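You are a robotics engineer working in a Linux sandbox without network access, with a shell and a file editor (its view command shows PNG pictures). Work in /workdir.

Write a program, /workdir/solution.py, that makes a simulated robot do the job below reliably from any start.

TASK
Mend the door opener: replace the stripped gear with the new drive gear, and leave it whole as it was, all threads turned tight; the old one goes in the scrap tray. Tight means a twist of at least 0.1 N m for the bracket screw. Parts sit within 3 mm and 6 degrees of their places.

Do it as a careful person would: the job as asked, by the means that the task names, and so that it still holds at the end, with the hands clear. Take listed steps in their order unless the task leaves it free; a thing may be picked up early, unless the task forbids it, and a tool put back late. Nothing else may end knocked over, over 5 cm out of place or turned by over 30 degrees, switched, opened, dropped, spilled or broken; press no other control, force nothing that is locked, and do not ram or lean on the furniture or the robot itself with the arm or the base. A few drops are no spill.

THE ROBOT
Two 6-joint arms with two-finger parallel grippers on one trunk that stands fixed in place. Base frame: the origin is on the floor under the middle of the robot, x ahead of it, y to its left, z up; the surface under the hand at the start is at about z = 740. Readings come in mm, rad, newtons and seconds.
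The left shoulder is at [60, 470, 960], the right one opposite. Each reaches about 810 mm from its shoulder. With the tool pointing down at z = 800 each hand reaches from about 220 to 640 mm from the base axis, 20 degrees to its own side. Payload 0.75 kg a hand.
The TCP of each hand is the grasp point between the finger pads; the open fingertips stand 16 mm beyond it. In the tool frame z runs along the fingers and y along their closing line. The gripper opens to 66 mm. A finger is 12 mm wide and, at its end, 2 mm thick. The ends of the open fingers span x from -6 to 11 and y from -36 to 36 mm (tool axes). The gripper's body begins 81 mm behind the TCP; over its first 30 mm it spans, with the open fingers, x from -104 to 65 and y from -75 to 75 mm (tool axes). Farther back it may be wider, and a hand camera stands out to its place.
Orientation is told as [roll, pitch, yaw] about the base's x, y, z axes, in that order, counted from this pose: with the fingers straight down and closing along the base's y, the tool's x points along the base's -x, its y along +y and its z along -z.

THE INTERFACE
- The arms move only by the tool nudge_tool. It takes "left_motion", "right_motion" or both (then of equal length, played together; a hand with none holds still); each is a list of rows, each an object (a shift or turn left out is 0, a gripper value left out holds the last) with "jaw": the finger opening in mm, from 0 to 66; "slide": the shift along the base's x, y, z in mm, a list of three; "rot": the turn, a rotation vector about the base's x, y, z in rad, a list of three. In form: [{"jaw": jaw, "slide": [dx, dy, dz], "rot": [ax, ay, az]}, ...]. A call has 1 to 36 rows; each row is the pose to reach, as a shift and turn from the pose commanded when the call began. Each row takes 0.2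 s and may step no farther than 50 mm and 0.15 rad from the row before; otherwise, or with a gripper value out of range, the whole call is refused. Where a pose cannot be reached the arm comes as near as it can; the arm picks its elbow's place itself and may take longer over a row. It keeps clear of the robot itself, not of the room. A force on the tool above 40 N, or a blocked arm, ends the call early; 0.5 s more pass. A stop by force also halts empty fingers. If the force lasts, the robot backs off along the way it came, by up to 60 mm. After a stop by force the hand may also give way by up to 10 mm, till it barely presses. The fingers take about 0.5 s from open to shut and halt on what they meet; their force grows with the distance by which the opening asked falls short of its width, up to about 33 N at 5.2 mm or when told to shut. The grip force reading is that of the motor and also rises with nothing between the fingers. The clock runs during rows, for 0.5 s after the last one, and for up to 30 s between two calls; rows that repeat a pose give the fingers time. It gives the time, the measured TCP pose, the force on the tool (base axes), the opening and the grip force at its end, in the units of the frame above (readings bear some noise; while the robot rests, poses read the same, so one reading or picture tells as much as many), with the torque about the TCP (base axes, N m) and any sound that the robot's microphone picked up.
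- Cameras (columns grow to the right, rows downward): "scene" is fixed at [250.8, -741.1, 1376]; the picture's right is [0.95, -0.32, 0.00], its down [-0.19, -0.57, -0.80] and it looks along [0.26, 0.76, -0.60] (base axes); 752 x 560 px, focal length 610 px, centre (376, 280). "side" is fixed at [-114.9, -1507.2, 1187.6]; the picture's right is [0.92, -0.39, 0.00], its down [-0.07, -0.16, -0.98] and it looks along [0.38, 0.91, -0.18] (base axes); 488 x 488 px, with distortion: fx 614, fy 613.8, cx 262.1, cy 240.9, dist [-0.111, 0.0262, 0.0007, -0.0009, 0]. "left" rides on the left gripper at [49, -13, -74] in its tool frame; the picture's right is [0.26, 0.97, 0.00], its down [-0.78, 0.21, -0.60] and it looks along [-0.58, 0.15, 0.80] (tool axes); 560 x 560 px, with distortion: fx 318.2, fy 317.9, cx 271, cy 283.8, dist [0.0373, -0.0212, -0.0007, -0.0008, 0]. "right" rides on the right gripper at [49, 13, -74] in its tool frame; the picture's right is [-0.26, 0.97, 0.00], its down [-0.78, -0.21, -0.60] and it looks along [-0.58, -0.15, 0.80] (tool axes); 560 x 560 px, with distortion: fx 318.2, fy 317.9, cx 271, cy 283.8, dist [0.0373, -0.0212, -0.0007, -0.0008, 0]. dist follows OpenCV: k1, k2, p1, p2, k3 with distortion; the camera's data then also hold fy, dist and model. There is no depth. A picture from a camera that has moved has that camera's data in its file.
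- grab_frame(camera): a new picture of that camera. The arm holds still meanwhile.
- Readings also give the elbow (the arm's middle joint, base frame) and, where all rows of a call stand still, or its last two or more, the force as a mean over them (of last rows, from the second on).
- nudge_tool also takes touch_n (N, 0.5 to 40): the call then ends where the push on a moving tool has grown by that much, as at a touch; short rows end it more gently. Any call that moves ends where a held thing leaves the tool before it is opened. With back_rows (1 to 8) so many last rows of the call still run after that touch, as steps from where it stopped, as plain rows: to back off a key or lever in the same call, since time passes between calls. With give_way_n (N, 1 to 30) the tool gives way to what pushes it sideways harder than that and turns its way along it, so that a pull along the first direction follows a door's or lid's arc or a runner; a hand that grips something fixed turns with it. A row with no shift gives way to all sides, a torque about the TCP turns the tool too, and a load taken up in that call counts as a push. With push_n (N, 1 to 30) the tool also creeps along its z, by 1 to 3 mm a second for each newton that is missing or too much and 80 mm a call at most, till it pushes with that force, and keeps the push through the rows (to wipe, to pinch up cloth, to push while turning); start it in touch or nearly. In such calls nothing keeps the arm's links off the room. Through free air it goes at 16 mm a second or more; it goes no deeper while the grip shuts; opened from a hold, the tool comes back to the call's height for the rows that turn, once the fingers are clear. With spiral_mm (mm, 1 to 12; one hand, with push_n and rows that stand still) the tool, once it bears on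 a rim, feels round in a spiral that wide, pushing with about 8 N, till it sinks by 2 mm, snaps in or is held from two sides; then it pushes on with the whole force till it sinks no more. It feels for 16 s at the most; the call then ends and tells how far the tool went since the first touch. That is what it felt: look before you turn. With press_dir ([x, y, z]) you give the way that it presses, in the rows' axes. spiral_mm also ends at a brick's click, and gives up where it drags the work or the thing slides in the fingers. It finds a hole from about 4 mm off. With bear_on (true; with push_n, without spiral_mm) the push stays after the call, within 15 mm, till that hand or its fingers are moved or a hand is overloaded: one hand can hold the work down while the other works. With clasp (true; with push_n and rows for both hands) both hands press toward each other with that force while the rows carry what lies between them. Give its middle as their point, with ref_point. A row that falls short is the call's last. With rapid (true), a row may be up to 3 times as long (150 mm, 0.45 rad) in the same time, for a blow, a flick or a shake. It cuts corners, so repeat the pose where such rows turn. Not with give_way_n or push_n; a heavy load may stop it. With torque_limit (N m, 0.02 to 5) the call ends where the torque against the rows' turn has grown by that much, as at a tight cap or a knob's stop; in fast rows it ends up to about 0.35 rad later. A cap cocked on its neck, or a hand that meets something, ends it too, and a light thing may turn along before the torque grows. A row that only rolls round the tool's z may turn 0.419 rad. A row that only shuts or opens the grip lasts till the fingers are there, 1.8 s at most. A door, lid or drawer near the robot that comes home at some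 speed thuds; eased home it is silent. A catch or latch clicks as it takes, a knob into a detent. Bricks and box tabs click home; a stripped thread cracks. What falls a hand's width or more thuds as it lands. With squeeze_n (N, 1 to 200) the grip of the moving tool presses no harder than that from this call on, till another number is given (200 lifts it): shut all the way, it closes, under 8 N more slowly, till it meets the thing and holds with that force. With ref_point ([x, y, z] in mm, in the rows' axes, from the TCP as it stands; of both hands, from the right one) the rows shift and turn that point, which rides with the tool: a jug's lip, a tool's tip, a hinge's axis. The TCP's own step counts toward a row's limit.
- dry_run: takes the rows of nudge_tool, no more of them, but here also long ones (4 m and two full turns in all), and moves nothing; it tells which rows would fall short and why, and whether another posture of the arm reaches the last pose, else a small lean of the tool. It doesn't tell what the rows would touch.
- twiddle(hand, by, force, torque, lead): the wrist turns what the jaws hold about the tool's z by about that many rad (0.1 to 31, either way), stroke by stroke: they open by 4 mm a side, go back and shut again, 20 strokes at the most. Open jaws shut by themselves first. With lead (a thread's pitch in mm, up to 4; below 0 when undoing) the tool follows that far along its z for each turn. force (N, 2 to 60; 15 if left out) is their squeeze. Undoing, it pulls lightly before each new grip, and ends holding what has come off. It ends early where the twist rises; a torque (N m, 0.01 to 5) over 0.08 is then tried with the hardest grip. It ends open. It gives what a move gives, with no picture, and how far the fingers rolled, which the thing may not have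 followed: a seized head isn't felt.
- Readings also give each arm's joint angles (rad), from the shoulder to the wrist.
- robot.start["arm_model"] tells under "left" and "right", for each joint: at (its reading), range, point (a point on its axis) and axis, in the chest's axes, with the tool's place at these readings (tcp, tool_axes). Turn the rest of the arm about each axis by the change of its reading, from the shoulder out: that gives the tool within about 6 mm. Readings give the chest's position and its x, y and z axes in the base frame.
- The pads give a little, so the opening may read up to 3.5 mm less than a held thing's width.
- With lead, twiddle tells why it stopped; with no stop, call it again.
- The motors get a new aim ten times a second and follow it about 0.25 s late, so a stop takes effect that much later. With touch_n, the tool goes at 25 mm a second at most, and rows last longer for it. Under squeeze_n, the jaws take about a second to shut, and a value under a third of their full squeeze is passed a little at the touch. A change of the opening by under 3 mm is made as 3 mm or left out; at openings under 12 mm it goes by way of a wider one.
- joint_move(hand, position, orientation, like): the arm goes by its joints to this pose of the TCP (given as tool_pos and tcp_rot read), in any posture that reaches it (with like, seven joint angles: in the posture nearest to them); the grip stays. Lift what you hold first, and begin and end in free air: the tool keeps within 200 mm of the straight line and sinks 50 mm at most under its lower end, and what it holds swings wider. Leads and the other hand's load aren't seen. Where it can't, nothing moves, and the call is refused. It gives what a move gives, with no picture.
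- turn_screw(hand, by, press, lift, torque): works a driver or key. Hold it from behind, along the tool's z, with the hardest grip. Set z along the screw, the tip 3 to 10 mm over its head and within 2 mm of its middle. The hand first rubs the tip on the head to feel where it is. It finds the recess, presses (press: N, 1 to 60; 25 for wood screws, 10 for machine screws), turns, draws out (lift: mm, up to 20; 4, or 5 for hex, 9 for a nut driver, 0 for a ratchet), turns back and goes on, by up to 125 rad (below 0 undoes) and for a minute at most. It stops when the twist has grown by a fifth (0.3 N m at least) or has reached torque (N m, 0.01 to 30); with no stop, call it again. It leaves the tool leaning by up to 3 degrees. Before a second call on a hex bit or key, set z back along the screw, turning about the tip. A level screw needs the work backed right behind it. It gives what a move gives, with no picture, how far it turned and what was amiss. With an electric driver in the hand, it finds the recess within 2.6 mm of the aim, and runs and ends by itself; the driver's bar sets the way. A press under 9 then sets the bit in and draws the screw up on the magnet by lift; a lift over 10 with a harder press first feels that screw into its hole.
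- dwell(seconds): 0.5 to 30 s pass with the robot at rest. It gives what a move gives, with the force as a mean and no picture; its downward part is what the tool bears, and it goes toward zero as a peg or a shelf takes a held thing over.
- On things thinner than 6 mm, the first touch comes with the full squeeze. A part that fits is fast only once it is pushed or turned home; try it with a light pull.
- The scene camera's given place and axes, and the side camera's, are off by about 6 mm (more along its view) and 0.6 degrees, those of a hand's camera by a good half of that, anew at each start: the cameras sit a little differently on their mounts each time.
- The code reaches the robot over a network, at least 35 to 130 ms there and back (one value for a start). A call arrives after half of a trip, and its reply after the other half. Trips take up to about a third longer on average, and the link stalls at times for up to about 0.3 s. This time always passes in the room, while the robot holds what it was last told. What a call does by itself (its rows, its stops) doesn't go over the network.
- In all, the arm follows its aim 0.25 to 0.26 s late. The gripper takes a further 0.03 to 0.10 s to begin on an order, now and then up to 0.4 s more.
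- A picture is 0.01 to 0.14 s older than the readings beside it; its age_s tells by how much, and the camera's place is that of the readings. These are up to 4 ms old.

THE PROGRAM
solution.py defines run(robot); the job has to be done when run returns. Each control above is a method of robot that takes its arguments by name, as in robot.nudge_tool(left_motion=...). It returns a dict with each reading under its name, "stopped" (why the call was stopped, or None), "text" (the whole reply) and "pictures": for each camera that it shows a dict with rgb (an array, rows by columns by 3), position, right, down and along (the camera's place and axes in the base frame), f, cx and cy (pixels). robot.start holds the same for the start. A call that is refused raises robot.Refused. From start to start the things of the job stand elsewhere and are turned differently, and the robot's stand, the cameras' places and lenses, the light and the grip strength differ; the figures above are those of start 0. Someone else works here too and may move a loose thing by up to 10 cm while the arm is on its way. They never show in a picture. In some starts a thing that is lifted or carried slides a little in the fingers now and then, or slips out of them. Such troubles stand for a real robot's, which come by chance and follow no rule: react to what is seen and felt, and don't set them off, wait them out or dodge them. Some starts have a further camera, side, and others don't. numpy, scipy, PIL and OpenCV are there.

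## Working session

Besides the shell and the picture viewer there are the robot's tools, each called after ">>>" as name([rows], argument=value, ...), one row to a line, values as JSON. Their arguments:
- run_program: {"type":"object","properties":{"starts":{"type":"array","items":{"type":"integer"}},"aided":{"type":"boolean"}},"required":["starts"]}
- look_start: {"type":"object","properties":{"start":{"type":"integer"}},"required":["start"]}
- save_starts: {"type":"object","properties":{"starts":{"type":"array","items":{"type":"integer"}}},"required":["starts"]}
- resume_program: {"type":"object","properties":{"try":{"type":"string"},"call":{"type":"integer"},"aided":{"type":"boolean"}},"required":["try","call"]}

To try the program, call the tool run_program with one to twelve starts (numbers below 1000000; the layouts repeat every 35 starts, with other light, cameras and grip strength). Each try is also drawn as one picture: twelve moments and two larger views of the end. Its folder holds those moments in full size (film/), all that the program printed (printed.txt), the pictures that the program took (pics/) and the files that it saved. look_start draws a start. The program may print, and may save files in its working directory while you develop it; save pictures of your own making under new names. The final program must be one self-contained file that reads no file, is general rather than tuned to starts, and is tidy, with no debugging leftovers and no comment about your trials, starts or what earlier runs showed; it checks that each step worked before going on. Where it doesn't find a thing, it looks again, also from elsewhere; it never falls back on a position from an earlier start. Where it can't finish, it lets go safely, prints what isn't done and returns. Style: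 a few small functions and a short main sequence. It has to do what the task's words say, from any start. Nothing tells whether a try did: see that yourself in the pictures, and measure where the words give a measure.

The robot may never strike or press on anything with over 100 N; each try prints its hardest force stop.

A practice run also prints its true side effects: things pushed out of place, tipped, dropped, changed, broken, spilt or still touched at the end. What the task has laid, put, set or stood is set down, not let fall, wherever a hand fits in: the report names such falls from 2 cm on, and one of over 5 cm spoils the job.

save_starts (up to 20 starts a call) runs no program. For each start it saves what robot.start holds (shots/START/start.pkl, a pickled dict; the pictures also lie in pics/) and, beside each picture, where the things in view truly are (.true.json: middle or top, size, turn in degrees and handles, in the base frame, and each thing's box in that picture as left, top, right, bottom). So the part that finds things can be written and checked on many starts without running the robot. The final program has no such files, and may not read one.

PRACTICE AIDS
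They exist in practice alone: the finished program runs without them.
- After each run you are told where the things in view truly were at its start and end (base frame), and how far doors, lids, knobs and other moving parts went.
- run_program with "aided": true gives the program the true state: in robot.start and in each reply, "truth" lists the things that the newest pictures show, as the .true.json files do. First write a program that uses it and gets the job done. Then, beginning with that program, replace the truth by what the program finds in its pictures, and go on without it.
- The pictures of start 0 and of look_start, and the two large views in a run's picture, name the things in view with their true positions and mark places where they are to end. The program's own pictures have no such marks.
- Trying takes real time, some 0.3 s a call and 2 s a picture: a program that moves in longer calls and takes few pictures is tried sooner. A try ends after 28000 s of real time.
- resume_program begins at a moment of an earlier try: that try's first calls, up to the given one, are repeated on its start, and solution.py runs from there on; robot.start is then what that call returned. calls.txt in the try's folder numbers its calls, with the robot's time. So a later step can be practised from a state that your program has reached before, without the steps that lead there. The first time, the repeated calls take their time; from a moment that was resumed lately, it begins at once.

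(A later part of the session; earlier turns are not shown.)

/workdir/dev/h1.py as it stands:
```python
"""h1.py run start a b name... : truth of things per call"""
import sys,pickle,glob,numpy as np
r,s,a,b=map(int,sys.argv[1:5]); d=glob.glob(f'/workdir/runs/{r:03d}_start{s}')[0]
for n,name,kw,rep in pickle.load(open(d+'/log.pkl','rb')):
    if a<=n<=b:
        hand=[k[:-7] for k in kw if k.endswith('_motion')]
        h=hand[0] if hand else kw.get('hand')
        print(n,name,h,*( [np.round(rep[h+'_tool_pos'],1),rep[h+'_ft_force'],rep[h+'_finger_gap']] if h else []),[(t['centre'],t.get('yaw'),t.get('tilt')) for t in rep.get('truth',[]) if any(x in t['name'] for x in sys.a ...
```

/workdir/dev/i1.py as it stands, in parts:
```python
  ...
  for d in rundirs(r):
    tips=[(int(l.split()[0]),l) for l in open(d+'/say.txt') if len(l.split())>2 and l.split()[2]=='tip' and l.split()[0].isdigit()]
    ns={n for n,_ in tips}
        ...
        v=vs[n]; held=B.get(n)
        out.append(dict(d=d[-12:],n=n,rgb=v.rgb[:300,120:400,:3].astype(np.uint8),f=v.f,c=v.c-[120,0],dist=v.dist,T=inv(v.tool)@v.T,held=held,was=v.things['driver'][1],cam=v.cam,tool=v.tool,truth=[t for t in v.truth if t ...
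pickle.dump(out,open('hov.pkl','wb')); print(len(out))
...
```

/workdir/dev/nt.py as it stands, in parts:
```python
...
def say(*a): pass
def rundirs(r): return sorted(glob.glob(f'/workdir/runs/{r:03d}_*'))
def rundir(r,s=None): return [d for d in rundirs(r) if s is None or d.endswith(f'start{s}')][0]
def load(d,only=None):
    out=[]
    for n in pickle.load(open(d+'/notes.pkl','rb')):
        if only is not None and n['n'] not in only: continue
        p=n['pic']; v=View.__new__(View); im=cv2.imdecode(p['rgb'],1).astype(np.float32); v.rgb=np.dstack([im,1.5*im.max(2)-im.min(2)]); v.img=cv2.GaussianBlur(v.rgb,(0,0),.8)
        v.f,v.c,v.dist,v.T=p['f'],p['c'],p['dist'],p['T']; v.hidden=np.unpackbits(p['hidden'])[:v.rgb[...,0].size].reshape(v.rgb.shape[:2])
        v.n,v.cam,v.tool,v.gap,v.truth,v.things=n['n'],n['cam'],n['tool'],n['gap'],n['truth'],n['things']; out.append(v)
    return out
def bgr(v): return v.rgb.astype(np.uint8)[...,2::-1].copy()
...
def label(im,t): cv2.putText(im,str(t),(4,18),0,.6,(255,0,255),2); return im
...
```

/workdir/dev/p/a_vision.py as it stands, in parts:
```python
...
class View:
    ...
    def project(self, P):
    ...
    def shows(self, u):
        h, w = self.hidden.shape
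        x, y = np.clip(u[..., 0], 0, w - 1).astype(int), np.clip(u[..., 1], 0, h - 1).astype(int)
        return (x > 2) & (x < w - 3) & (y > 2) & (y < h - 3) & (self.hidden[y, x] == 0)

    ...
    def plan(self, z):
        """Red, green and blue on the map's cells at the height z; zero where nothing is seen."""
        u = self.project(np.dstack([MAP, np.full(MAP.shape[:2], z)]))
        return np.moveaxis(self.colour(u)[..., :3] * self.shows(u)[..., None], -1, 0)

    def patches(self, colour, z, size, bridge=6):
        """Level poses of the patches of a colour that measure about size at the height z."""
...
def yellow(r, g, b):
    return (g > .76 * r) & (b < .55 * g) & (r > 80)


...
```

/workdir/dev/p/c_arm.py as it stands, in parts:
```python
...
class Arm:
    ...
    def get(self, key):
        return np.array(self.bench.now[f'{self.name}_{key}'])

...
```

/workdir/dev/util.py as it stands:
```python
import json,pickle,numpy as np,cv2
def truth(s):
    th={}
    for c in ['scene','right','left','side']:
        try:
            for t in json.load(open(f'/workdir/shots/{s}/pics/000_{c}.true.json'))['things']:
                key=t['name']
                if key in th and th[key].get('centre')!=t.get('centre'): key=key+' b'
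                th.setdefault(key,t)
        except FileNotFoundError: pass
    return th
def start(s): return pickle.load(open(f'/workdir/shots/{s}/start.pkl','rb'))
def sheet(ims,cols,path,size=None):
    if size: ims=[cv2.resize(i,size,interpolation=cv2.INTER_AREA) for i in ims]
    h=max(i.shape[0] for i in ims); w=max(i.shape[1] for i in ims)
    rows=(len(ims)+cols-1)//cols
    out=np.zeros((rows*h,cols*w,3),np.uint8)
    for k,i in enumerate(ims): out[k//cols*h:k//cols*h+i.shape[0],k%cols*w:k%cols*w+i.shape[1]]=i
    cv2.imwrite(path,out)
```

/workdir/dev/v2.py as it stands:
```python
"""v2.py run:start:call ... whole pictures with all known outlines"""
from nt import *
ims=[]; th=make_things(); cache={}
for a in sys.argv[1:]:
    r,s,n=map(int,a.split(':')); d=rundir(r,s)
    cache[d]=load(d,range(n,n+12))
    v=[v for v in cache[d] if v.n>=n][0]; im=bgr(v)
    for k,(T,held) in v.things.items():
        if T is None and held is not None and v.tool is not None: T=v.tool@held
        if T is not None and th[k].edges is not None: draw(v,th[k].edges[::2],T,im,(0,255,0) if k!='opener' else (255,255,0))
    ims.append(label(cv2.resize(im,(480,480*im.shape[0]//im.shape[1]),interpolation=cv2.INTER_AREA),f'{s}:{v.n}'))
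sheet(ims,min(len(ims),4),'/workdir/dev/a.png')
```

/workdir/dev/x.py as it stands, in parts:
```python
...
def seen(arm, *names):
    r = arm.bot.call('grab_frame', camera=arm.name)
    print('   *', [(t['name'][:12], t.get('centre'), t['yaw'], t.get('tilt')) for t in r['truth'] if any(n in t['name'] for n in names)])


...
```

View /workdir/dev/a.png

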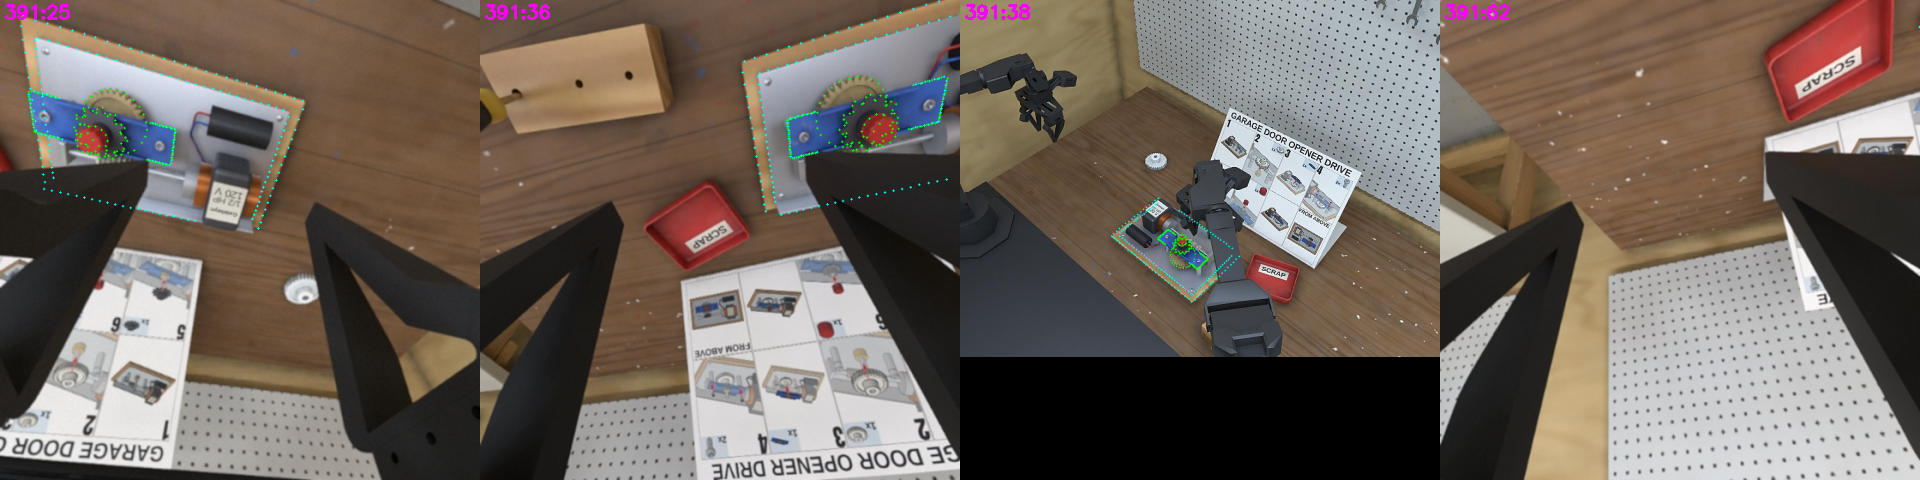

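```bash
cd /workdir/dev; cat > i5.py <<'E'
from nt import *
d=rundir(82,391); vs=load(d,{12,19,21,78}); ims=[label(cv2.resize(bgr(v),(560,560*len(v.rgb)//v.rgb.shape[1])),v.n) for v in vs]
sheet(ims,4,'a.png')
E
python3 i5.py; ls ../runs/082_start391/ ../runs/082_start391/pics | head -20
```

```text
../runs/082_start391/:
calls.txt
film
film.png
log.pkl
notes.pkl
pics
printed.txt
say.txt
solution.py
states.pkl

../runs/082_start391/pics:
000_left.json
000_left.png
000_right.json
000_right.png
000_scene.json
000_scene.png
000_side.json
```

View /workdir/dev/a.png

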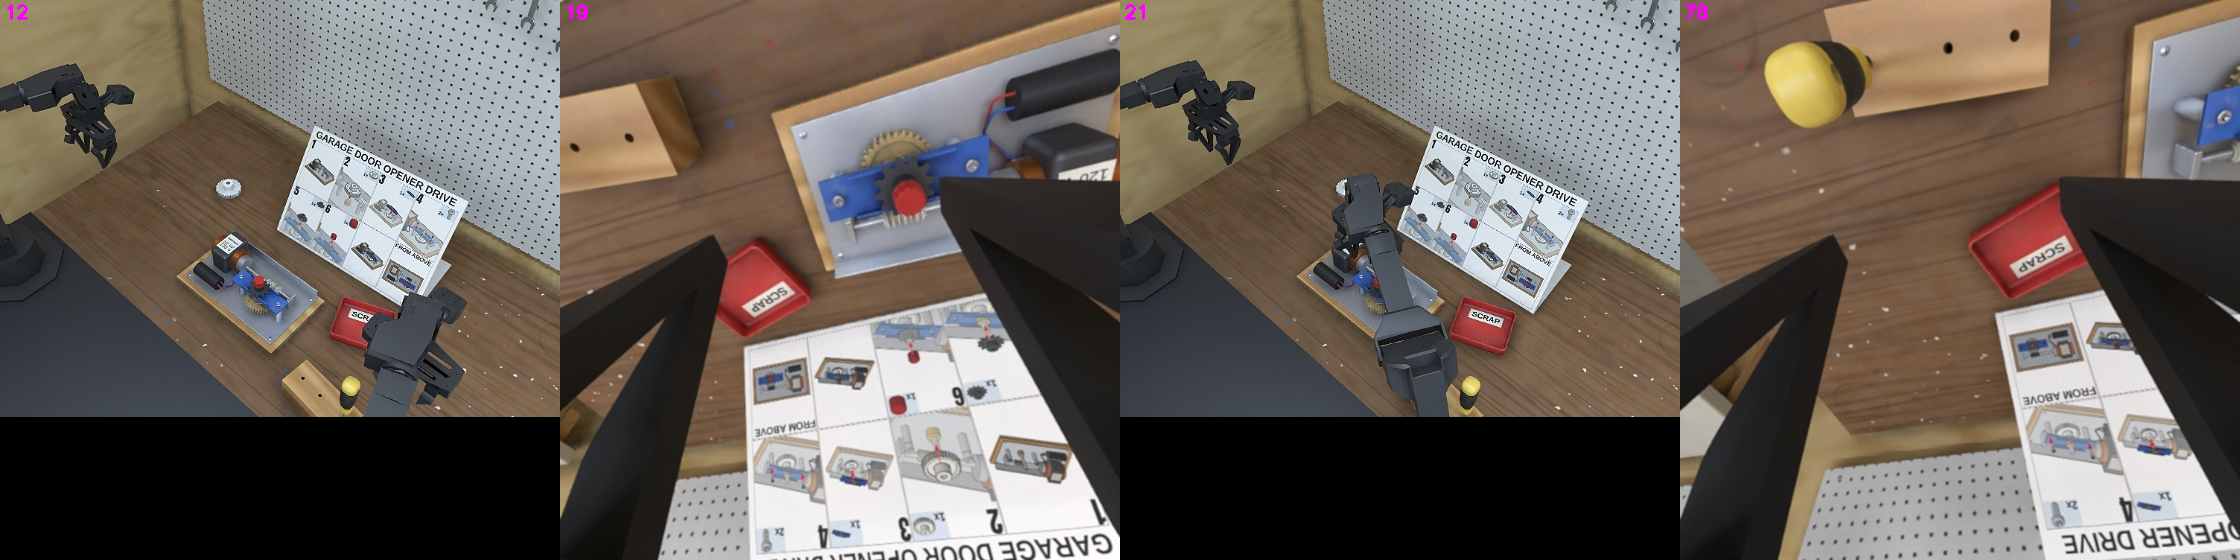

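```bash
cd /workdir/dev; cat > i5.py <<'E'
from nt import *
d=rundir(82,391); vs=load(d,{12,21,36,78}); ims=[]
for v in vs:
    P=v.plan(937); m=yellow(*P); im=np.moveaxis(P,0,-1)[...,::-1].astype(np.uint8).copy()
    im2=im.copy(); im2[m]=(255,0,255); ims+= [cv2.resize(a[130:260,10:140],None,fx=3,fy=3) for a in (im,im2)]
    print(v.n,[p[:3,3] for p in v.patches(yellow,937,(34,34))])
u=vs[0].rgb[505:530:3,462:482:3,:3].astype(int); print(u.reshape(-1,3)[::3].tolist())
sheet(ims,4,'a.png')
E
python3 i5.py
```

```text
12 []
21 [array([ 286., -318.,  937.])]
36 []
78 [array([ 288.78, -316.98,  937.  ])]
[[112, 90, 71], [176, 158, 102], [113, 91, 71], [198, 182, 91], [196, 179, 116], [219, 202, 102], [213, 197, 100], [224, 209, 107], [227, 213, 109], [205, 189, 92], [244, 239, 155], [225, 211, 108], [229, 218, 127], [242, 235, 146], [196, 181, 89], [232, 225, 133], [208, 195, 111], [215, 201, 103], [203, 187, 89], [188, 179, 127], [186, 170, 78]]
```

View /workdir/dev/a.png

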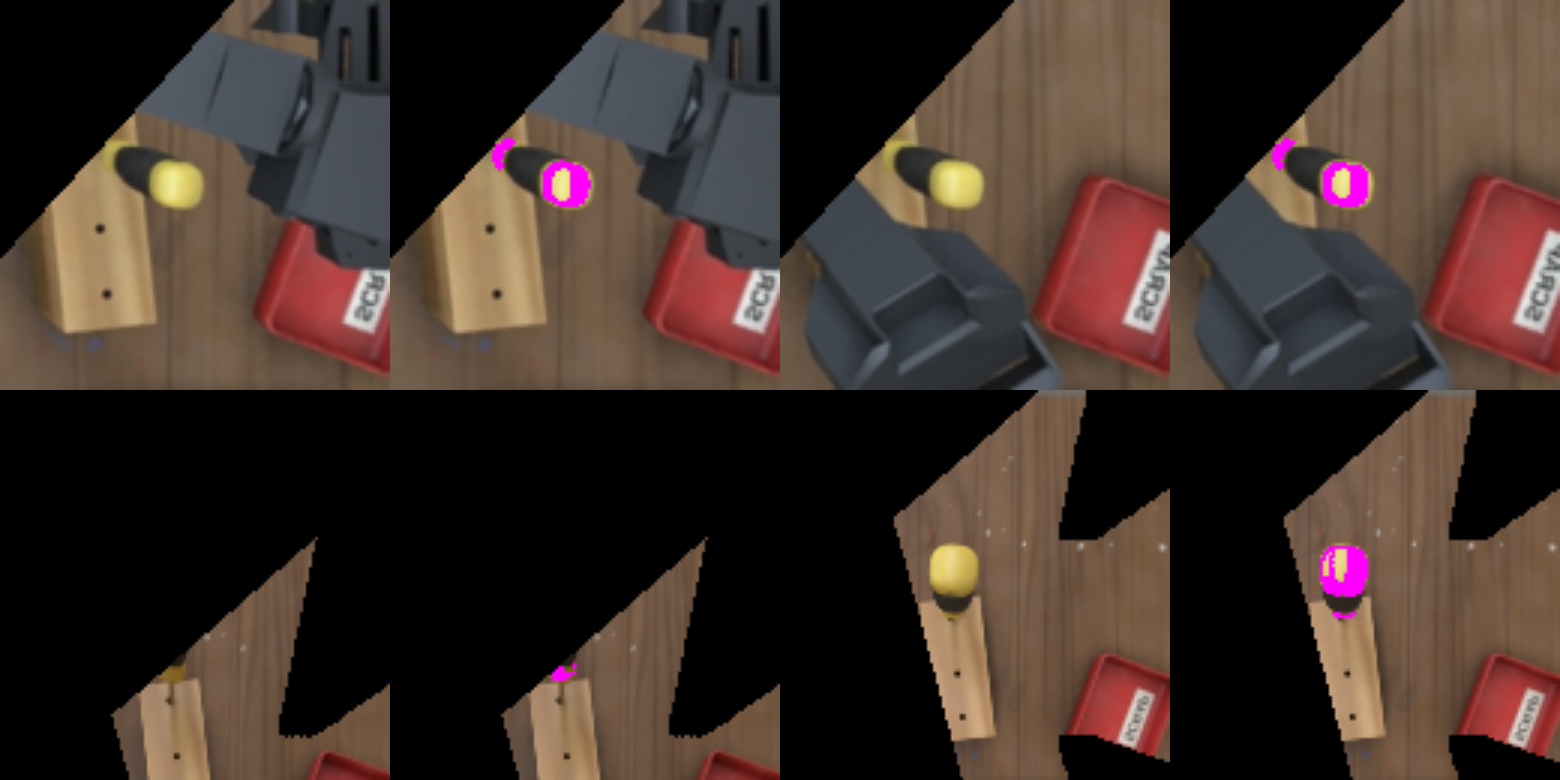

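```bash
cd /workdir/dev; cat util.py | head -30; cat > i6.py <<'E'
from nt import *
import os
def y0(r,g,b): return (g > .76 * r) & (b < .55 * g) & (r > 80)
def y1(r,g,b): return (g-b > 2.1*(r-g)) & (b < .75 * g) & (r > 80)
def y2(r,g,b): return (g > .76 * r) & (b < 2.2*g-1.3*r) & (b<.72*g) & (r > 80)
def y3(r,g,b): return (g > .76 * r) & ((b < .55 * g)|(g>.9*r)&(b<.72*g)) & (r > 80)
Y=(y0,y1,y2,y3); res={'scene':[], 'hand':[]}
def score(v,p):
    out=[]
    for y in Y:
        e=min((norm(P[:2,3]-p[:2]) for P in v.patches(y,937,(34,34))),default=99); out.append(min(e,99))
    return out
for r in (57,59,68,72,79,80,81,82):
  for d in rundirs(r):
    L=[l.split() for l in open(d+'/say.txt')]
    ns={12}|{int(w[0]) for w in L if len(w)>2 and w[2]=='driver' and w[0].isdigit()}
    for v in load(d,ns):
        t=[t for t in v.truth or [] if t['name']=='cross screwdriver']
        if not t: continue
        p=np.array(t[0]['centre']); 
        if not v.shows(v.project(np.r_[p[:2],937])): continue
        s=score(v,p); res['scene' if v.cam=='scene' else 'hand'].append(s)
        if max(s)>30: print(d[-12:],v.n,v.cam,np.round(s))
for k,a in res.items(): a=np.array(a); print(k,len(a),(a<30).mean(0),np.median(a,0))
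E
python3 i6.py
```

```text
import json,pickle,numpy as np,cv2
def truth(s):
    th={}
    for c in ['scene','right','left','side']:
        try:
            for t in json.load(open(f'/workdir/shots/{s}/pics/000_{c}.true.json'))['things']:
                key=t['name']
                if key in th and th[key].get('centre')!=t.get('centre'): key=key+' b'
                th.setdefault(key,t)
        except FileNotFoundError: pass
    return th
def start(s): return pickle.load(open(f'/workdir/shots/{s}/start.pkl','rb'))
def sheet(ims,cols,path,size=None):
    if size: ims=[cv2.resize(i,size,interpolation=cv2.INTER_AREA) for i in ims]
    h=max(i.shape[0] for i in ims); w=max(i.shape[1] for i in ims)
    rows=(len(ims)+cols-1)//cols
    out=np.zeros((rows*h,cols*w,3),np.uint8)
    for k,i in enumerate(ims): out[k//cols*h:k//cols*h+i.shape[0],k%cols*w:k%cols*w+i.shape[1]]=i
    cv2.imwrite(path,out)
/059_start25 474 right [ 7. 99. 99. 21.]
068_start106 836 right [ 9. 99. 99.  9.]
068_start109 12 scene [99 99 99 99]
068_start110 12 scene [99 99 99 99]
068_start127 12 scene [38. 42. 39. 39.]
068_start130 746 right [25. 99. 99. 17.]
068_start130 848 right [32. 31. 32. 32.]
068_start131 12 scene [26. 37. 30. 26.]
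072_start109 12 scene [99 99 99 99]
072_start154 12 scene [99 99 99 99]
072_start173 12 scene [99. 99. 17. 99.]
079_start350 12 scene [99.  5.  5.  4.]
079_start352 12 scene [ 7. 99.  7.  7.]
079_start353 12 scene [73. 99. 74. 73.]
079_start356 12 scene [31. 35. 33. 31.]
080_start363 12 scene [99 99 99 99]
080_start364 12 scene [29. 34. 35. 33.]
080_start370 12 scene [31. 37. 34. 33.]
080_start372 12 scene [24. 99. 99. 31.]
081_start376 12 scene [22. 33. 31. 33.]
081_start381 12 scene [99 99 99 99]
081_start382 12 scene [99 99 99 99]
081_start383 12 scene [99 99 99 99]
082_start390 12 scene [31. 28. 28. 31.]
082_start391 12 scene [99.  9.  9.  9.]
082_start395 12 scene [34. 30. 31. 34.]
scene 76 [0.78 0.76 0.78 0.76] [18.31 18.52 17.48 16.85]
hand 162 [0.99 0.98 0.98 0.99] [10.37 11.02 10.7  10.14]
```

```bash
cd /workdir/dev; sed -n '/## 8/,$p' ../runs/082_start385/say.txt | grep -vE "route|land \[" | cut -c1-190 | head -90
```

```text
 420   712 ## 8 put the bracket back
 420   712 choose bracket right cost 17.74 tilt 4.01 [308.  47. 758.] 0.00 49 [454. -39. 812.] 0.76 23
 425   724   locate right [-1.48  1.35  0.68] [ 0.15 -0.04  0.13] 0.49 [0.54 0.76 0.56]
 425   724 spot bracket [-0.05 -0.03 -0.05] [-0.14  0.01  0.04] 0.95
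 425   724    * bearing bracket [306.0, 47.0, 763.0] -116.00 0
 425   724    * bracket screw [332.0, 99.0, 756.0] -136.00 0
 425   724    * bracket screw [279.0, -4.0, 756.0] -102.00 0
 431   733 pinched bracket [-0.79 -1.68 -2.16] 37.8 [ 2.6  4.4 -0.5]
 432   735    ease [ -2.17  -3.32 -28.77] [ 5.3 10.2 -5.4]
 433   737    ease [ -1.89  -3.2  -22.09] [ 1.7  4.2 -7.4]
 434   739    ease [ -1.8  -3.4 -17.5] [ 1.6  0.7 -6.8]
 435   741    ease [ -1.81  -3.29 -12.61] [ 1.5  3.8 -7.2]
 436   743    ease [-1.73 -3.3  -8.03] [-0.1  1.3 -6.7]
 437   745    ease [-0.96 -1.7  -2.66] [ 1.5  3.1 -6.5]
 444   756   locate right [ 0.76 -0.89 -1.03] [-0.06  0.02 -0.1 ] 0.75 [0.55 1.36 0.27]
 444   756 in hand bracket [ 0.05  0.06 -0.17] [ 0.14 -0.22 -0.09] 0.95 at [452.83 -39.05 880.31] 37.8
 444   756    * bearing bracket [449.0, -41.0, 887.0] -90.00 0
 444   756    * bracket screw [450.0, 18.0, 879.0] -110.00 0
 444   756    * bracket screw [448.0, -98.0, 879.0] -76.00 0
 447   762 peek [ 68.28 -51.98  -0.24] -0.58
 449   763   locate right [-0.05 -1.66 -0.29] [-0.18  0.1  -0.01] 0.83 [0.57 0.59 0.74]
 454   769   locate right [-0.16  0.13  0.34] [0.06 0.01 0.  ] 0.79 [0.49 0.78 0.28]
 454   769 in hand bracket [ 0.03  0.01 -0.04] [ 0.08 -0.03  0.02] 0.95 at [454.94 -38.73 882.97] 37.8
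 454   769    * bearing bracket [451.0, -39.0, 889.0] -90.00 1
 454   769    * bracket screw [452.0, 19.0, 883.0] -111.00 1
 454   769    * bracket screw [450.0, -96.0, 881.0] -77.00 1
 462   780     landed [ 0.41  0.35 -0.49] [ 0.  -0.1 -0.3] 7
 463   783    seek [-0.3  -0.31 33.95] [ -8.7 -10.3  -1.7] : it sank and bears again, or is held from two sides; the com None
 465   793    seek [-0.05 -1.76 26.59] [6.5 6.8 6. ] : it sank and bears again, or is held from two sides; the com None
 467   803    seek [ 0.05 -0.53 24.68] [-6.4 -6.7 -2.2] : it sank and bears again, or is held from two sides; the com None
 469   816    seek [ 0.18 -2.44 18.74] [5.  4.9 5. ] : it sank and bears again, or is held from two sides; the com None
 471   833    seek [ 0.68 -1.45 14.94] [6.1 6.4 4.6] : it sank and bears again, or is held from two sides; the com None
 473   850    seek [ 3.38  8.86 14.05] [ 9.3 11.8  6. ]  None
 481   856 pressed [ 5.65 15.47 10.03] [0.6 0.2 4.1]
 481   856    * bearing bracket [455.0, -21.0, 850.0] -97.00 33
 481   856    * bracket screw [462.0, 24.0, 811.0] -139.00 33
 481   856    * bracket screw [449.0, -72.0, 875.0] -83.00 33
 482   860 MISSED the bracket does not go down
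 482   860 choose bracket right cost 9.60 tilt 4.01 [454. -39. 812.] 0.76 23
 485   862   locate right [ 0.14 -0.04  0.19] [ 0.03 -0.01 -0.02] 0.74 [0.48 0.81 0.26]
 485   862 in hand bracket [-2.31  0.28  5.17] [-0.06  6.48  5.23] 0.22 at [452.42 -33.5  877.11] 34.2
 485   862    * bearing bracket [449.0, -30.0, 909.0] -92.00 44
 485   862    * bracket screw [451.0, 7.0, 863.0] -143.00 44
 485   862    * bracket screw [446.0, -77.0, 943.0] -77.00 44
 497   878     landed [-0.11  1.34 -1.03] [2.  1.1 0.3] 9
 498   896    seek [ 0.46 -2.17 13.41] [7.  6.1 4.8] : it sank and bears again, or is held from two sides; the com None
 500   915    seek [ 0.32 -1.81 12.34] [-0.7 -1.5  1.9]  None
 502   934    seek [ 0.74 -1.43 11.16] [16.8 16.7  2.6]  None
 503   935 MISSED the bracket is not in the hand
 509   942   locate right [0.03 0.35 0.18] [0.13 0.02 0.04] 0.47 [0.45 0.72 0.27]
 509   942 spot on shaft bracket [-0.71 -0.62 -1.53] [-0.07  0.    1.76] 0.07
 509   942    * bearing bracket [362.0, -56.0, 755.0] -90.00 28
 511   944   locate right [-0.    0.05 -0.05] [ 0.01 -0.01  0.01] 0.47 [0.44 0.71 0.26]
 511   944 aslant bracket [453.65 -37.3  846.12] 26.27 0.26
 514   946   locate right [ 0.11  0.01 -0.28] [ 0.02  0.01 -0.02] 0.46 [0.44 0.71 0.26]
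 514   946 spot on shaft bracket [-0.22 -0.48 -1.11] [-0.05  0.01  1.9 ] 0.05
 514   946    * bearing bracket [362.0, -56.0, 755.0] -90.00 28
 516   948   locate right [ 0.03  0.02 -0.12] [ 0.02  0.   -0.01] 0.45 [0.43 0.7  0.25]
 516   948 aslant bracket [453.71 -36.84 845.77] 26.42 0.26
 522   957   locate right [-0.82  1.41  0.66] [ 0.2  -0.06  0.08] 0.46 [0.48 0.75 0.6 ]
 522   957 spot bracket [ 18.19 -18.15   0.01] [-0.03  0.01  1.74] 0.11
 522   957    * bearing bracket [362.0, -56.0, 755.0] -90.00 28
 522   957 aslant bracket [326.27  28.66 757.71] 0.55 0.10
 524   958 find bracket [367.65 -85.81 790.27] 0.45
 528   969   locate left [-0.92  0.71 -0.06] [ 0.17  0.18 -0.07] 0.89 [0.73 0.92 0.93]
 528   969 find bracket [366.96 -54.09 752.69] 0.75
 532   980   locate right [ 0.61 -1.27  0.86] [-0.02  0.   -0.28] 0.85 [0.99 0.85 0.56]
 532   980 choose bracket right cost 168.64 tilt 16.04 [367. -54. 758.] 0.71 -9 [454. -39. 812.] 0.81 27
 536   986   locate right [-1.3  -0.48 -0.74] [-0.2   0.14  0.18] 0.59 [0.51 1.23 1.04]
 536   986 spot bracket [  1.7    9.75 -15.97] [-0.35  0.11  0.1 ] 0.49
 536   986    * bearing bracket [362.0, -56.0, 755.0] -90.00 28
 536   986    * bracket screw [285.0, -136.0, 744.0] 164.00 78
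 536   986 aslant bracket [367.7  -52.99 750.53] 26.80 0.98
 536   986 MISSED the bracket has moved
 539   992   locate right [0.92 0.66 0.92] [ 0.19 -0.16 -0.12] 0.81 [1.14 0.89 0.6 ]
 539   992 choose bracket right cost 219.09 tilt 8.02 [368. -53. 751.] 0.51 33 [454. -39. 812.] 0.78 29
 543  1000   locate right [-1.93 -1.29 -1.61] [-0.11  0.25  0.03] 0.44 [0.7  1.74 1.04]
 543  1000 spot bracket [-0.28 -2.35  3.68] [ 0.38 -0.55 -1.9 ] 0.91
 543  1000    * bearing bracket [362.0, -56.0, 755.0] -90.00 28
 543  1000    * bracket screw [285.0, -136.0, 744.0] 164.00 78
 543  1000 aslant bracket [369.09 -56.36 751.8 ] 28.57 0.88
 548  1007 STOPPED stopped in row 2 (right hand): the force on the tool passed its limit at 40 N (the readings are from after the stop); the commanded pose is now the measured one [365.95 -4
 551  1010 STOPPED stopped in row 1 (right hand): the force on the tool passed its limit at 40 N (the readings are from after the stop); the commanded pose is now the measured one [366.57 -4
 552  1010 pinched bracket [ 4.42  5.27 10.57] 61.0 [-2.2 -2.8  9. ]
 554  1014 MISSED the bracket was not gripped well
 557  1019   locate right [0.16 0.24 0.06] [-0.02  0.04  0.04] 0.81 [1.09 0.9  0.64]
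 557  1019 choose bracket right cost 225.74 tilt 4.01 [367. -55. 754.] 0.46 31 [454. -39. 812.] 0.76 23
 561  1026   locate right [ 0.05  1.51 -0.15] [-0.58 -0.66  0.91] 0.40 [0.61 0.66 0.77]
 561  1026 spot bracket [1.86 2.41 1.51] [ 0.25 -0.17 -0.44] 0.63
 561  1026    * bearing bracket [364.0, -53.0, 756.0] -90.00 31
```

```bash
cd /workdir/dev; python3 h1.py 82 385 454 482 bracket | cut -c1-200; python3 v2.py 82:385:425 82:385:444 82:385:454 82:385:485; grep -h "pinched bracket" ../runs/08[0-2]*/say.txt | awk '{print $0}' | sed -E 's/.*bracket \[([^]]*)\] ([0-9.]+).*/\1 \2/' | awk '{print $3, $4}' | sort -n | tr '\n' ';'
```

```text
454 grab_frame None [([451.0, -39.0, 889.0], -90.0, 1), ([452.0, 19.0, 883.0], -111.0, 1), ([450.0, -96.0, 881.0], -77.0, 1)]  
455 nudge_tool right [450.4 -38.2 886.1] [-4.0, -3.2, -1.4] 37.8 [([451.0, -39.0, 889.0], -90.0, 1), ([452.0, 19.0, 882.0], -111.0, 1), ([450.0, -96.0, 881.0], -77.0, 1)]  
456 nudge_tool right [448.7 -39.2 880.3] [-6.8, -7.3, -2.5] 37.8 [([449.0, -40.0, 883.0], -90.0, 1), ([450.0, 18.0, 876.0], -111.0, 1), ([448.0, -98.0, 876.0], -77.0, 1)]  
457 nudge_tool right [449.9 -38.1 878.3] [-1.8, -1.4, -0.6] 37.8 [([450.0, -39.0, 882.0], -90.0, 0), ([451.0, 19.0, 874.0], -111.0, 0), ([449.0, -97.0, 874.0], -77.0, 0)]  
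458 nudge_tool right [449.2 -39.  871.8] [-6.5, -7.7, -2.1] 37.8 [([450.0, -40.0, 875.0], -90.0, 1), ([451.0, 18.0, 867.0], -111.0, 1), ([449.0, -98.0, 867.0], -77.0, 1)]  
459 nudge_tool right [448.9 -39.6 867.3] [-7.9, -7.8, -1.3] 37.8 [([450.0, -40.0, 870.0], -90.0, 1), ([450.0, 18.0, 862.0], -111.0, 1), ([448.0, -98.0, 863.0], -77.0, 1)]  
460 nudge_tool right [449.5 -38.9 863.6] [-6.0, -6.1, -0.4] 37.8 [([450.0, -40.0, 867.0], -90.0, 1), ([451.0, 18.0, 859.0], -111.0, 1), ([449.0, -97.0, 860.0], -77.0, 1)]  
461 nudge_tool right [450.1 -38.5 861.5] [4.0, 4.0, -0.5] 37.8 [([451.0, -39.0, 864.0], -90.0, 1), ([452.0, 19.0, 856.0], -111.0, 1), ([449.0, -97.0, 857.0], -77.0, 1)]  
462 nudge_tool right [450.3 -38.1 857.2] [0.0, -0.1, -0.3] 37.8 [([451.0, -39.0, 860.0], -90.0, 1), ([452.0, 19.0, 852.0], -111.0, 1), ([450.0, -96.0, 853.0], -77.0, 1)]  
463 nudge_tool right [449.5 -38.8 849.1] [-8.7, -10.3, -1.7] 37.1 [([451.0, -37.0, 855.0], -89.0, 21), ([450.0, 15.0, 828.0], -111.0, 21), ([450.0, -93.0, 868.0], -75.0, 21)]  stopped in row 2 (right 
464 joint_move right [448.8 -38.  851.6] [-7.5, -9.6, -3.0] 37.1 [([450.0, -37.0, 858.0], -89.0, 21), ([450.0, 16.0, 830.0], -111.0, 21), ([449.0, -93.0, 870.0], -75.0, 21)]  
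465 nudge_tool right [449.8 -40.1 841.8] [6.5, 6.8, 6.0] 36.3 [([451.0, -37.0, 853.0], -89.0, 28), ([449.0, 11.0, 818.0], -129.0, 31), ([451.0, -91.0, 873.0], -74.0, 28)]  stopped in row 2 (right hand
466 joint_move right [449.5 -40.1 842.2] [-0.9, -2.1, -3.0] 36.3 [([451.0, -37.0, 853.0], -89.0, 29), ([449.0, 12.0, 819.0], -128.0, 30), ([451.0, -91.0, 873.0], -74.0, 29)]  
467 nudge_tool right [449.9 -38.8 839.9] [-6.4, -6.7, -2.2] 36.2 [([451.0, -37.0, 853.0], -92.0, 29), ([452.0, 11.0, 817.0], -132.0, 29), ([448.0, -90.0, 874.0], -77.0, 29)]  stopped in row 2 (right h
468 joint_move right [449.8 -38.7 840. ] [-0.9, -1.6, -1.9] 36.2 [([451.0, -37.0, 853.0], -92.0, 29), ([452.0, 11.0, 818.0], -131.0, 29), ([448.0, -90.0, 874.0], -77.0, 29)]  
469 nudge_tool right [450.  -40.6 834. ] [5.0, 4.9, 5.0] 34.9 [([451.0, -37.0, 853.0], -92.0, 29), ([453.0, 11.0, 818.0], -133.0, 29), ([448.0, -91.0, 873.0], -77.0, 29)]  stopped in row 2 (right hand
470 joint_move right [449.9 -40.6 834.2] [-0.3, 0.5, -1.2] 34.9 [([451.0, -37.0, 853.0], -92.0, 29), ([453.0, 11.0, 818.0], -133.0, 29), ([448.0, -91.0, 873.0], -77.0, 29)]  
471 nudge_tool right [450.5 -39.5 830.2] [6.1, 6.4, 4.6] 34.2 [([451.0, -37.0, 853.0], -93.0, 29), ([454.0, 11.0, 817.0], -136.0, 29), ([447.0, -90.0, 874.0], -79.0, 29)]  stopped in row 2 (right hand
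472 joint_move right [450.3 -39.5 830.5] [-0.5, -1.5, -2.1] 34.2 [([451.0, -37.0, 853.0], -93.0, 29), ([454.0, 11.0, 818.0], -136.0, 29), ([447.0, -90.0, 874.0], -79.0, 29)]  
473 nudge_tool right [453.  -29.1 829.3] [9.3, 11.8, 6.0] 34.2 [([453.0, -28.0, 854.0], -96.0, 33), ([459.0, 18.0, 817.0], -139.0, 43), ([447.0, -79.0, 878.0], -82.0, 33)]  
474 joint_move right [452.7 -29.  829.4] [-1.8, -1.5, -2.6] 34.2 [([453.0, -28.0, 854.0], -96.0, 33), ([459.0, 18.0, 817.0], -139.0, 44), ([447.0, -79.0, 878.0], -82.0, 33)]  
475 nudge_tool right [453.  -28.5 829.2] [0.3, 0.0, -1.4] 34.2 [([453.0, -27.0, 854.0], -96.0, 33), ([459.0, 18.0, 817.0], -139.0, 42), ([447.0, -79.0, 878.0], -82.0, 33)]  
476 nudge_tool right [454.5 -27.3 829.9] [0.7, 1.6, -0.5] 34.2 [([455.0, -26.0, 854.0], -97.0, 32), ([461.0, 19.0, 816.0], -139.0, 32), ([448.0, -78.0, 878.0], -83.0, 32)]  
477 nudge_tool right [455.  -26.9 829.6] [-0.9, -1.9, -0.4] 34.2 [([455.0, -26.0, 854.0], -97.0, 32), ([461.0, 20.0, 816.0], -139.0, 32), ([449.0, -77.0, 878.0], -83.0, 32)]  
478 nudge_tool right [455.2 -26.5 828. ] [-1.0, -0.2, 1.3] 34.2 [([455.0, -25.0, 853.0], -97.0, 32), ([462.0, 21.0, 815.0], -139.0, 32), ([449.0, -77.0, 877.0], -83.0, 32)]  
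479 nudge_tool right [455.7 -25.5 827.7] [0.2, 0.4, 2.6] 34.2 [([456.0, -24.0, 852.0], -97.0, 32), ([462.0, 21.0, 815.0], -139.0, 32), ([449.0, -76.0, 876.0], -83.0, 32)]  
480 nudge_tool right [455.2 -23.8 826. ] [-2.2, -1.6, 3.0] 34.2 [([455.0, -23.0, 851.0], -97.0, 33), ([461.0, 22.0, 812.0], -139.0, 33), ([449.0, -74.0, 876.0], -83.0, 33)]  
481 nudge_tool right [455.2 -22.4 825.3] [0.6, 0.2, 4.1] 34.2 [([455.0, -21.0, 850.0], -97.0, 33), ([462.0, 24.0, 811.0], -139.0, 33), ([449.0, -72.0, 875.0], -83.0, 33)]  
482 nudge_tool right [446.9 -37.  883.6] [-8.6, -10.3, -3.5] 34.2 [([448.0, -32.0, 907.0], -92.0, 44), ([450.0, 6.0, 861.0], -143.0, 44), ([445.0, -77.0, 942.0], -77.0, 44)]  
-2.94 37.6;-2.57 37.7;-2.31 37.8;-2.16 37.8;-1.61 38.0;-1.31 37.8;-1.01 39.8;-0.9 38.8;-0.9 39.6;-0.87 39.8;-0.75 39.4;-0.75 39.8;-0.69 38.7;-0.67 39.5;-0.65 39.8;-0.65 39.8;-0.63 39.6;-0.61 38.9;-0.53 40.0;-0.48 38.6;-0.44 39.3;-0.41 39.4;-0.19 39.5;-0.17 39.4;-0.1 39.6;-0.08 39.8;-0.02 39.6;-0.01 39.6;-0.01 39.6;0.02 39.7;0.02 39.8;0.04 39.5;0.05 39.6;0.08 39.8;0.09 39.6;0.11 39.5;0.12 38.9;0.13 39.8;0.13 40.0;0.24 38.9;0.26 39.4;0.33 40.0;0.34 39.7;0.35 40.0;0.38 39.4;0.41 39.6;0.45 39.7;0.46 39.5;0.46 39.6;0.49 39.0;0.58 39.9;0.61 39.4;0.61 39.6;0.62 39.6;0.68 39.8;0.7 39.6;0.7 39.6;0.71 39.6;0.74 39.8;0.78 39.6;0.79 39.6;0.82 39.5;0.82 39.8;0.89 39.5;0.9 39.6;1.07 39.4;1.26 39.4;1.36 39.6;2.39 39.6;2.68 39.9;3.79 39.8;7.65 39.8;10.57 61.0;
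```

View /workdir/dev/a.png

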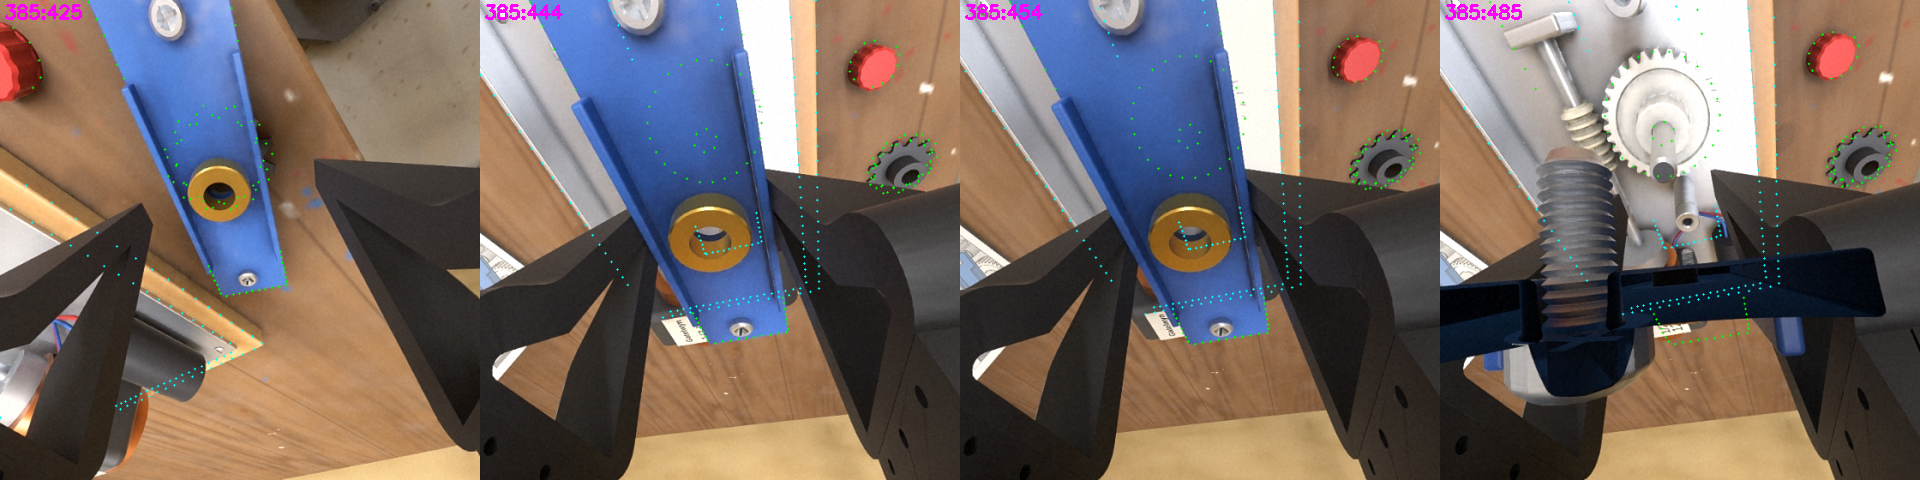

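```bash
cd /workdir/dev; cat > i7.py <<'E'
"""swings during seeks"""
import pickle,glob,sys,numpy as np
names={'7':'new drive gear','8':'bearing bracket','14':'chain sprocket','15':'shaft cap'}; tot={}
for run in sys.argv[1:]:
  for d in sorted(glob.glob(f'/workdir/runs/{int(run):03d}_*')):
    steps=[(int(l.split()[0]),l.split()[3]) for l in open(d+'/say.txt') if len(l.split())>3 and l.split()[2]=='##']
    prev=None; seen=set()
    for i,n,kw,r in pickle.load(open(d+'/log.pkl','rb')):
        if 'spiral_mm' in kw:
            st=[s for k,s in steps if k<i][-1]; h='left' if 'left_motion' in kw else 'right'
            f=lambda r:[t for t in r.get('truth',[]) if t['name']==names.get(st)]
            if f(r) and f(prev):
                a,b=f(prev)[0],f(r)[0]
                if st not in seen: tot[st]=tot.get(st,0)+1; seen.add(st)
                sl=(b['centre'][2]-a['centre'][2])-(r[h+'_tool_pos'][2]-prev[h+'_tool_pos'][2])
                if (b['tilt']>6 or sl>3) and ('x'+st) not in seen: seen.add('x'+st); print(d[-12:],i,names[st],'tilt',a['tilt'],b['tilt'],'gap',prev[h+'_finger_gap'],r[h+'_finger_gap'],'slid %.1f'%sl,'z',b['centre'][2])
        if 'left_tool_pos' in r: prev=r
print(tot)
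E
python3 i7.py 57 59 68 72 79 80 81 82; python3 h5.py 2>&1 | tail -30
```

```text
072_start107 399 new drive gear tilt 2 11 gap 28.6 28.3 slid 0.4 z 856.0
072_start107 465 bearing bracket tilt 6 1 gap 39.6 39.6 slid 3.3 z 819.0
072_start107 850 chain sprocket tilt 1 17 gap 22.8 22.2 slid 1.0 z 853.0
072_start107 884 shaft cap tilt 1 8 gap 22.5 22.3 slid 0.6 z 852.0
072_start109 821 chain sprocket tilt 3 12 gap 22.4 22.4 slid 1.3 z 851.0
072_start120 886 shaft cap tilt 1 12 gap 22.1 22.1 slid 0.7 z 853.0
072_start137 874 shaft cap tilt 1 7 gap 22.5 22.0 slid 0.4 z 852.0
072_start148 1019 chain sprocket tilt 1 11 gap 22.8 22.4 slid 0.1 z 851.0
072_start148 1063 shaft cap tilt 1 9 gap 22.8 22.4 slid 0.0 z 852.0
072_start173 1003 chain sprocket tilt 1 11 gap 22.1 22.1 slid 0.0 z 851.0
072_start173 1043 shaft cap tilt 1 11 gap 22.6 22.3 slid 1.3 z 853.0
079_start353 824 chain sprocket tilt 1 10 gap 22.0 22.3 slid -0.1 z 850.0
079_start353 862 shaft cap tilt 2 8 gap 22.3 22.3 slid 0.9 z 852.0
079_start354 890 shaft cap tilt 2 10 gap 22.4 22.2 slid -0.6 z 852.0
079_start355 841 chain sprocket tilt 3 17 gap 22.1 22.1 slid 1.4 z 853.0
079_start356 808 chain sprocket tilt 1 8 gap 22.2 22.2 slid 0.7 z 848.0
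079_start357 405 new drive gear tilt 1 7 gap 28.6 28.2 slid 0.0 z 851.0
079_start357 966 shaft cap tilt 2 7 gap 22.4 22.1 slid 0.8 z 852.0
080_start364 880 chain sprocket tilt 1 15 gap 22.2 22.2 slid 1.0 z 853.0
080_start366 821 chain sprocket tilt 1 8 gap 22.1 22.1 slid 0.2 z 847.0
080_start366 862 shaft cap tilt 1 7 gap 22.1 22.1 slid 0.5 z 852.0
080_start367 419 new drive gear tilt 2 11 gap 28.5 28.5 slid 0.5 z 856.0
080_start369 462 bearing bracket tilt 2 1 gap 39.6 39.6 slid 3.3 z 819.0
080_start370 507 bearing bracket tilt 179 180 gap 39.4 39.4 slid 2.0 z 811.0
080_start371 987 shaft cap tilt 1 25 gap 23.0 23.0 slid 1.8 z 855.0
080_start372 831 chain sprocket tilt 2 9 gap 23.0 23.0 slid 0.3 z 848.0
081_start374 874 shaft cap tilt 2 8 gap 22.9 22.9 slid -0.2 z 852.0
081_start376 412 new drive gear tilt 2 7 gap 28.1 28.1 slid 0.7 z 851.0
081_start377 400 new drive gear tilt 3 7 gap 28.4 28.4 slid 0.7 z 854.0
081_start377 857 chain sprocket tilt 3 7 gap 22.4 22.4 slid 0.4 z 846.0
081_start378 404 new drive gear tilt 2 11 gap 28.3 28.3 slid 0.2 z 856.0
081_start378 883 shaft cap tilt 2 9 gap 22.3 22.3 slid 0.2 z 852.0
081_start379 874 shaft cap tilt 1 12 gap 22.1 22.1 slid 0.5 z 853.0
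081_start381 919 chain sprocket tilt 2 7 gap 22.1 22.1 slid 0.6 z 845.0
081_start383 925 chain sprocket tilt 1 13 gap 22.8 22.3 slid 0.8 z 852.0
081_start383 977 shaft cap tilt 2 11 gap 22.5 22.3 slid 0.8 z 853.0
081_start384 446 bearing bracket tilt 2 1 gap 39.6 38.5 slid 3.3 z 819.0
082_start385 463 bearing bracket tilt 1 21 gap 37.8 37.1 slid 3.1 z 855.0
082_start386 889 chain sprocket tilt 0 8 gap 22.7 22.3 slid 0.1 z 849.0
082_start387 444 new drive gear tilt 2 7 gap 28.5 28.5 slid 0.4 z 852.0
082_start387 501 bearing bracket tilt 2 1 gap 39.6 37.7 slid 4.0 z 819.0
082_start387 1061 shaft cap tilt 1 9 gap 22.6 22.2 slid 0.6 z 852.0
082_start388 930 shaft cap tilt 2 9 gap 22.7 22.2 slid -0.3 z 852.0
082_start393 862 chain sprocket tilt 1 7 gap 22.7 22.1 slid 0.8 z 847.0
082_start393 907 shaft cap tilt 2 8 gap 22.1 22.1 slid -0.6 z 852.0
082_start395 877 chain sprocket tilt 2 9 gap 22.2 22.2 slid 1.1 z 848.0
{'7': 56, '8': 55, '14': 50, '15': 50}
Counter()
```

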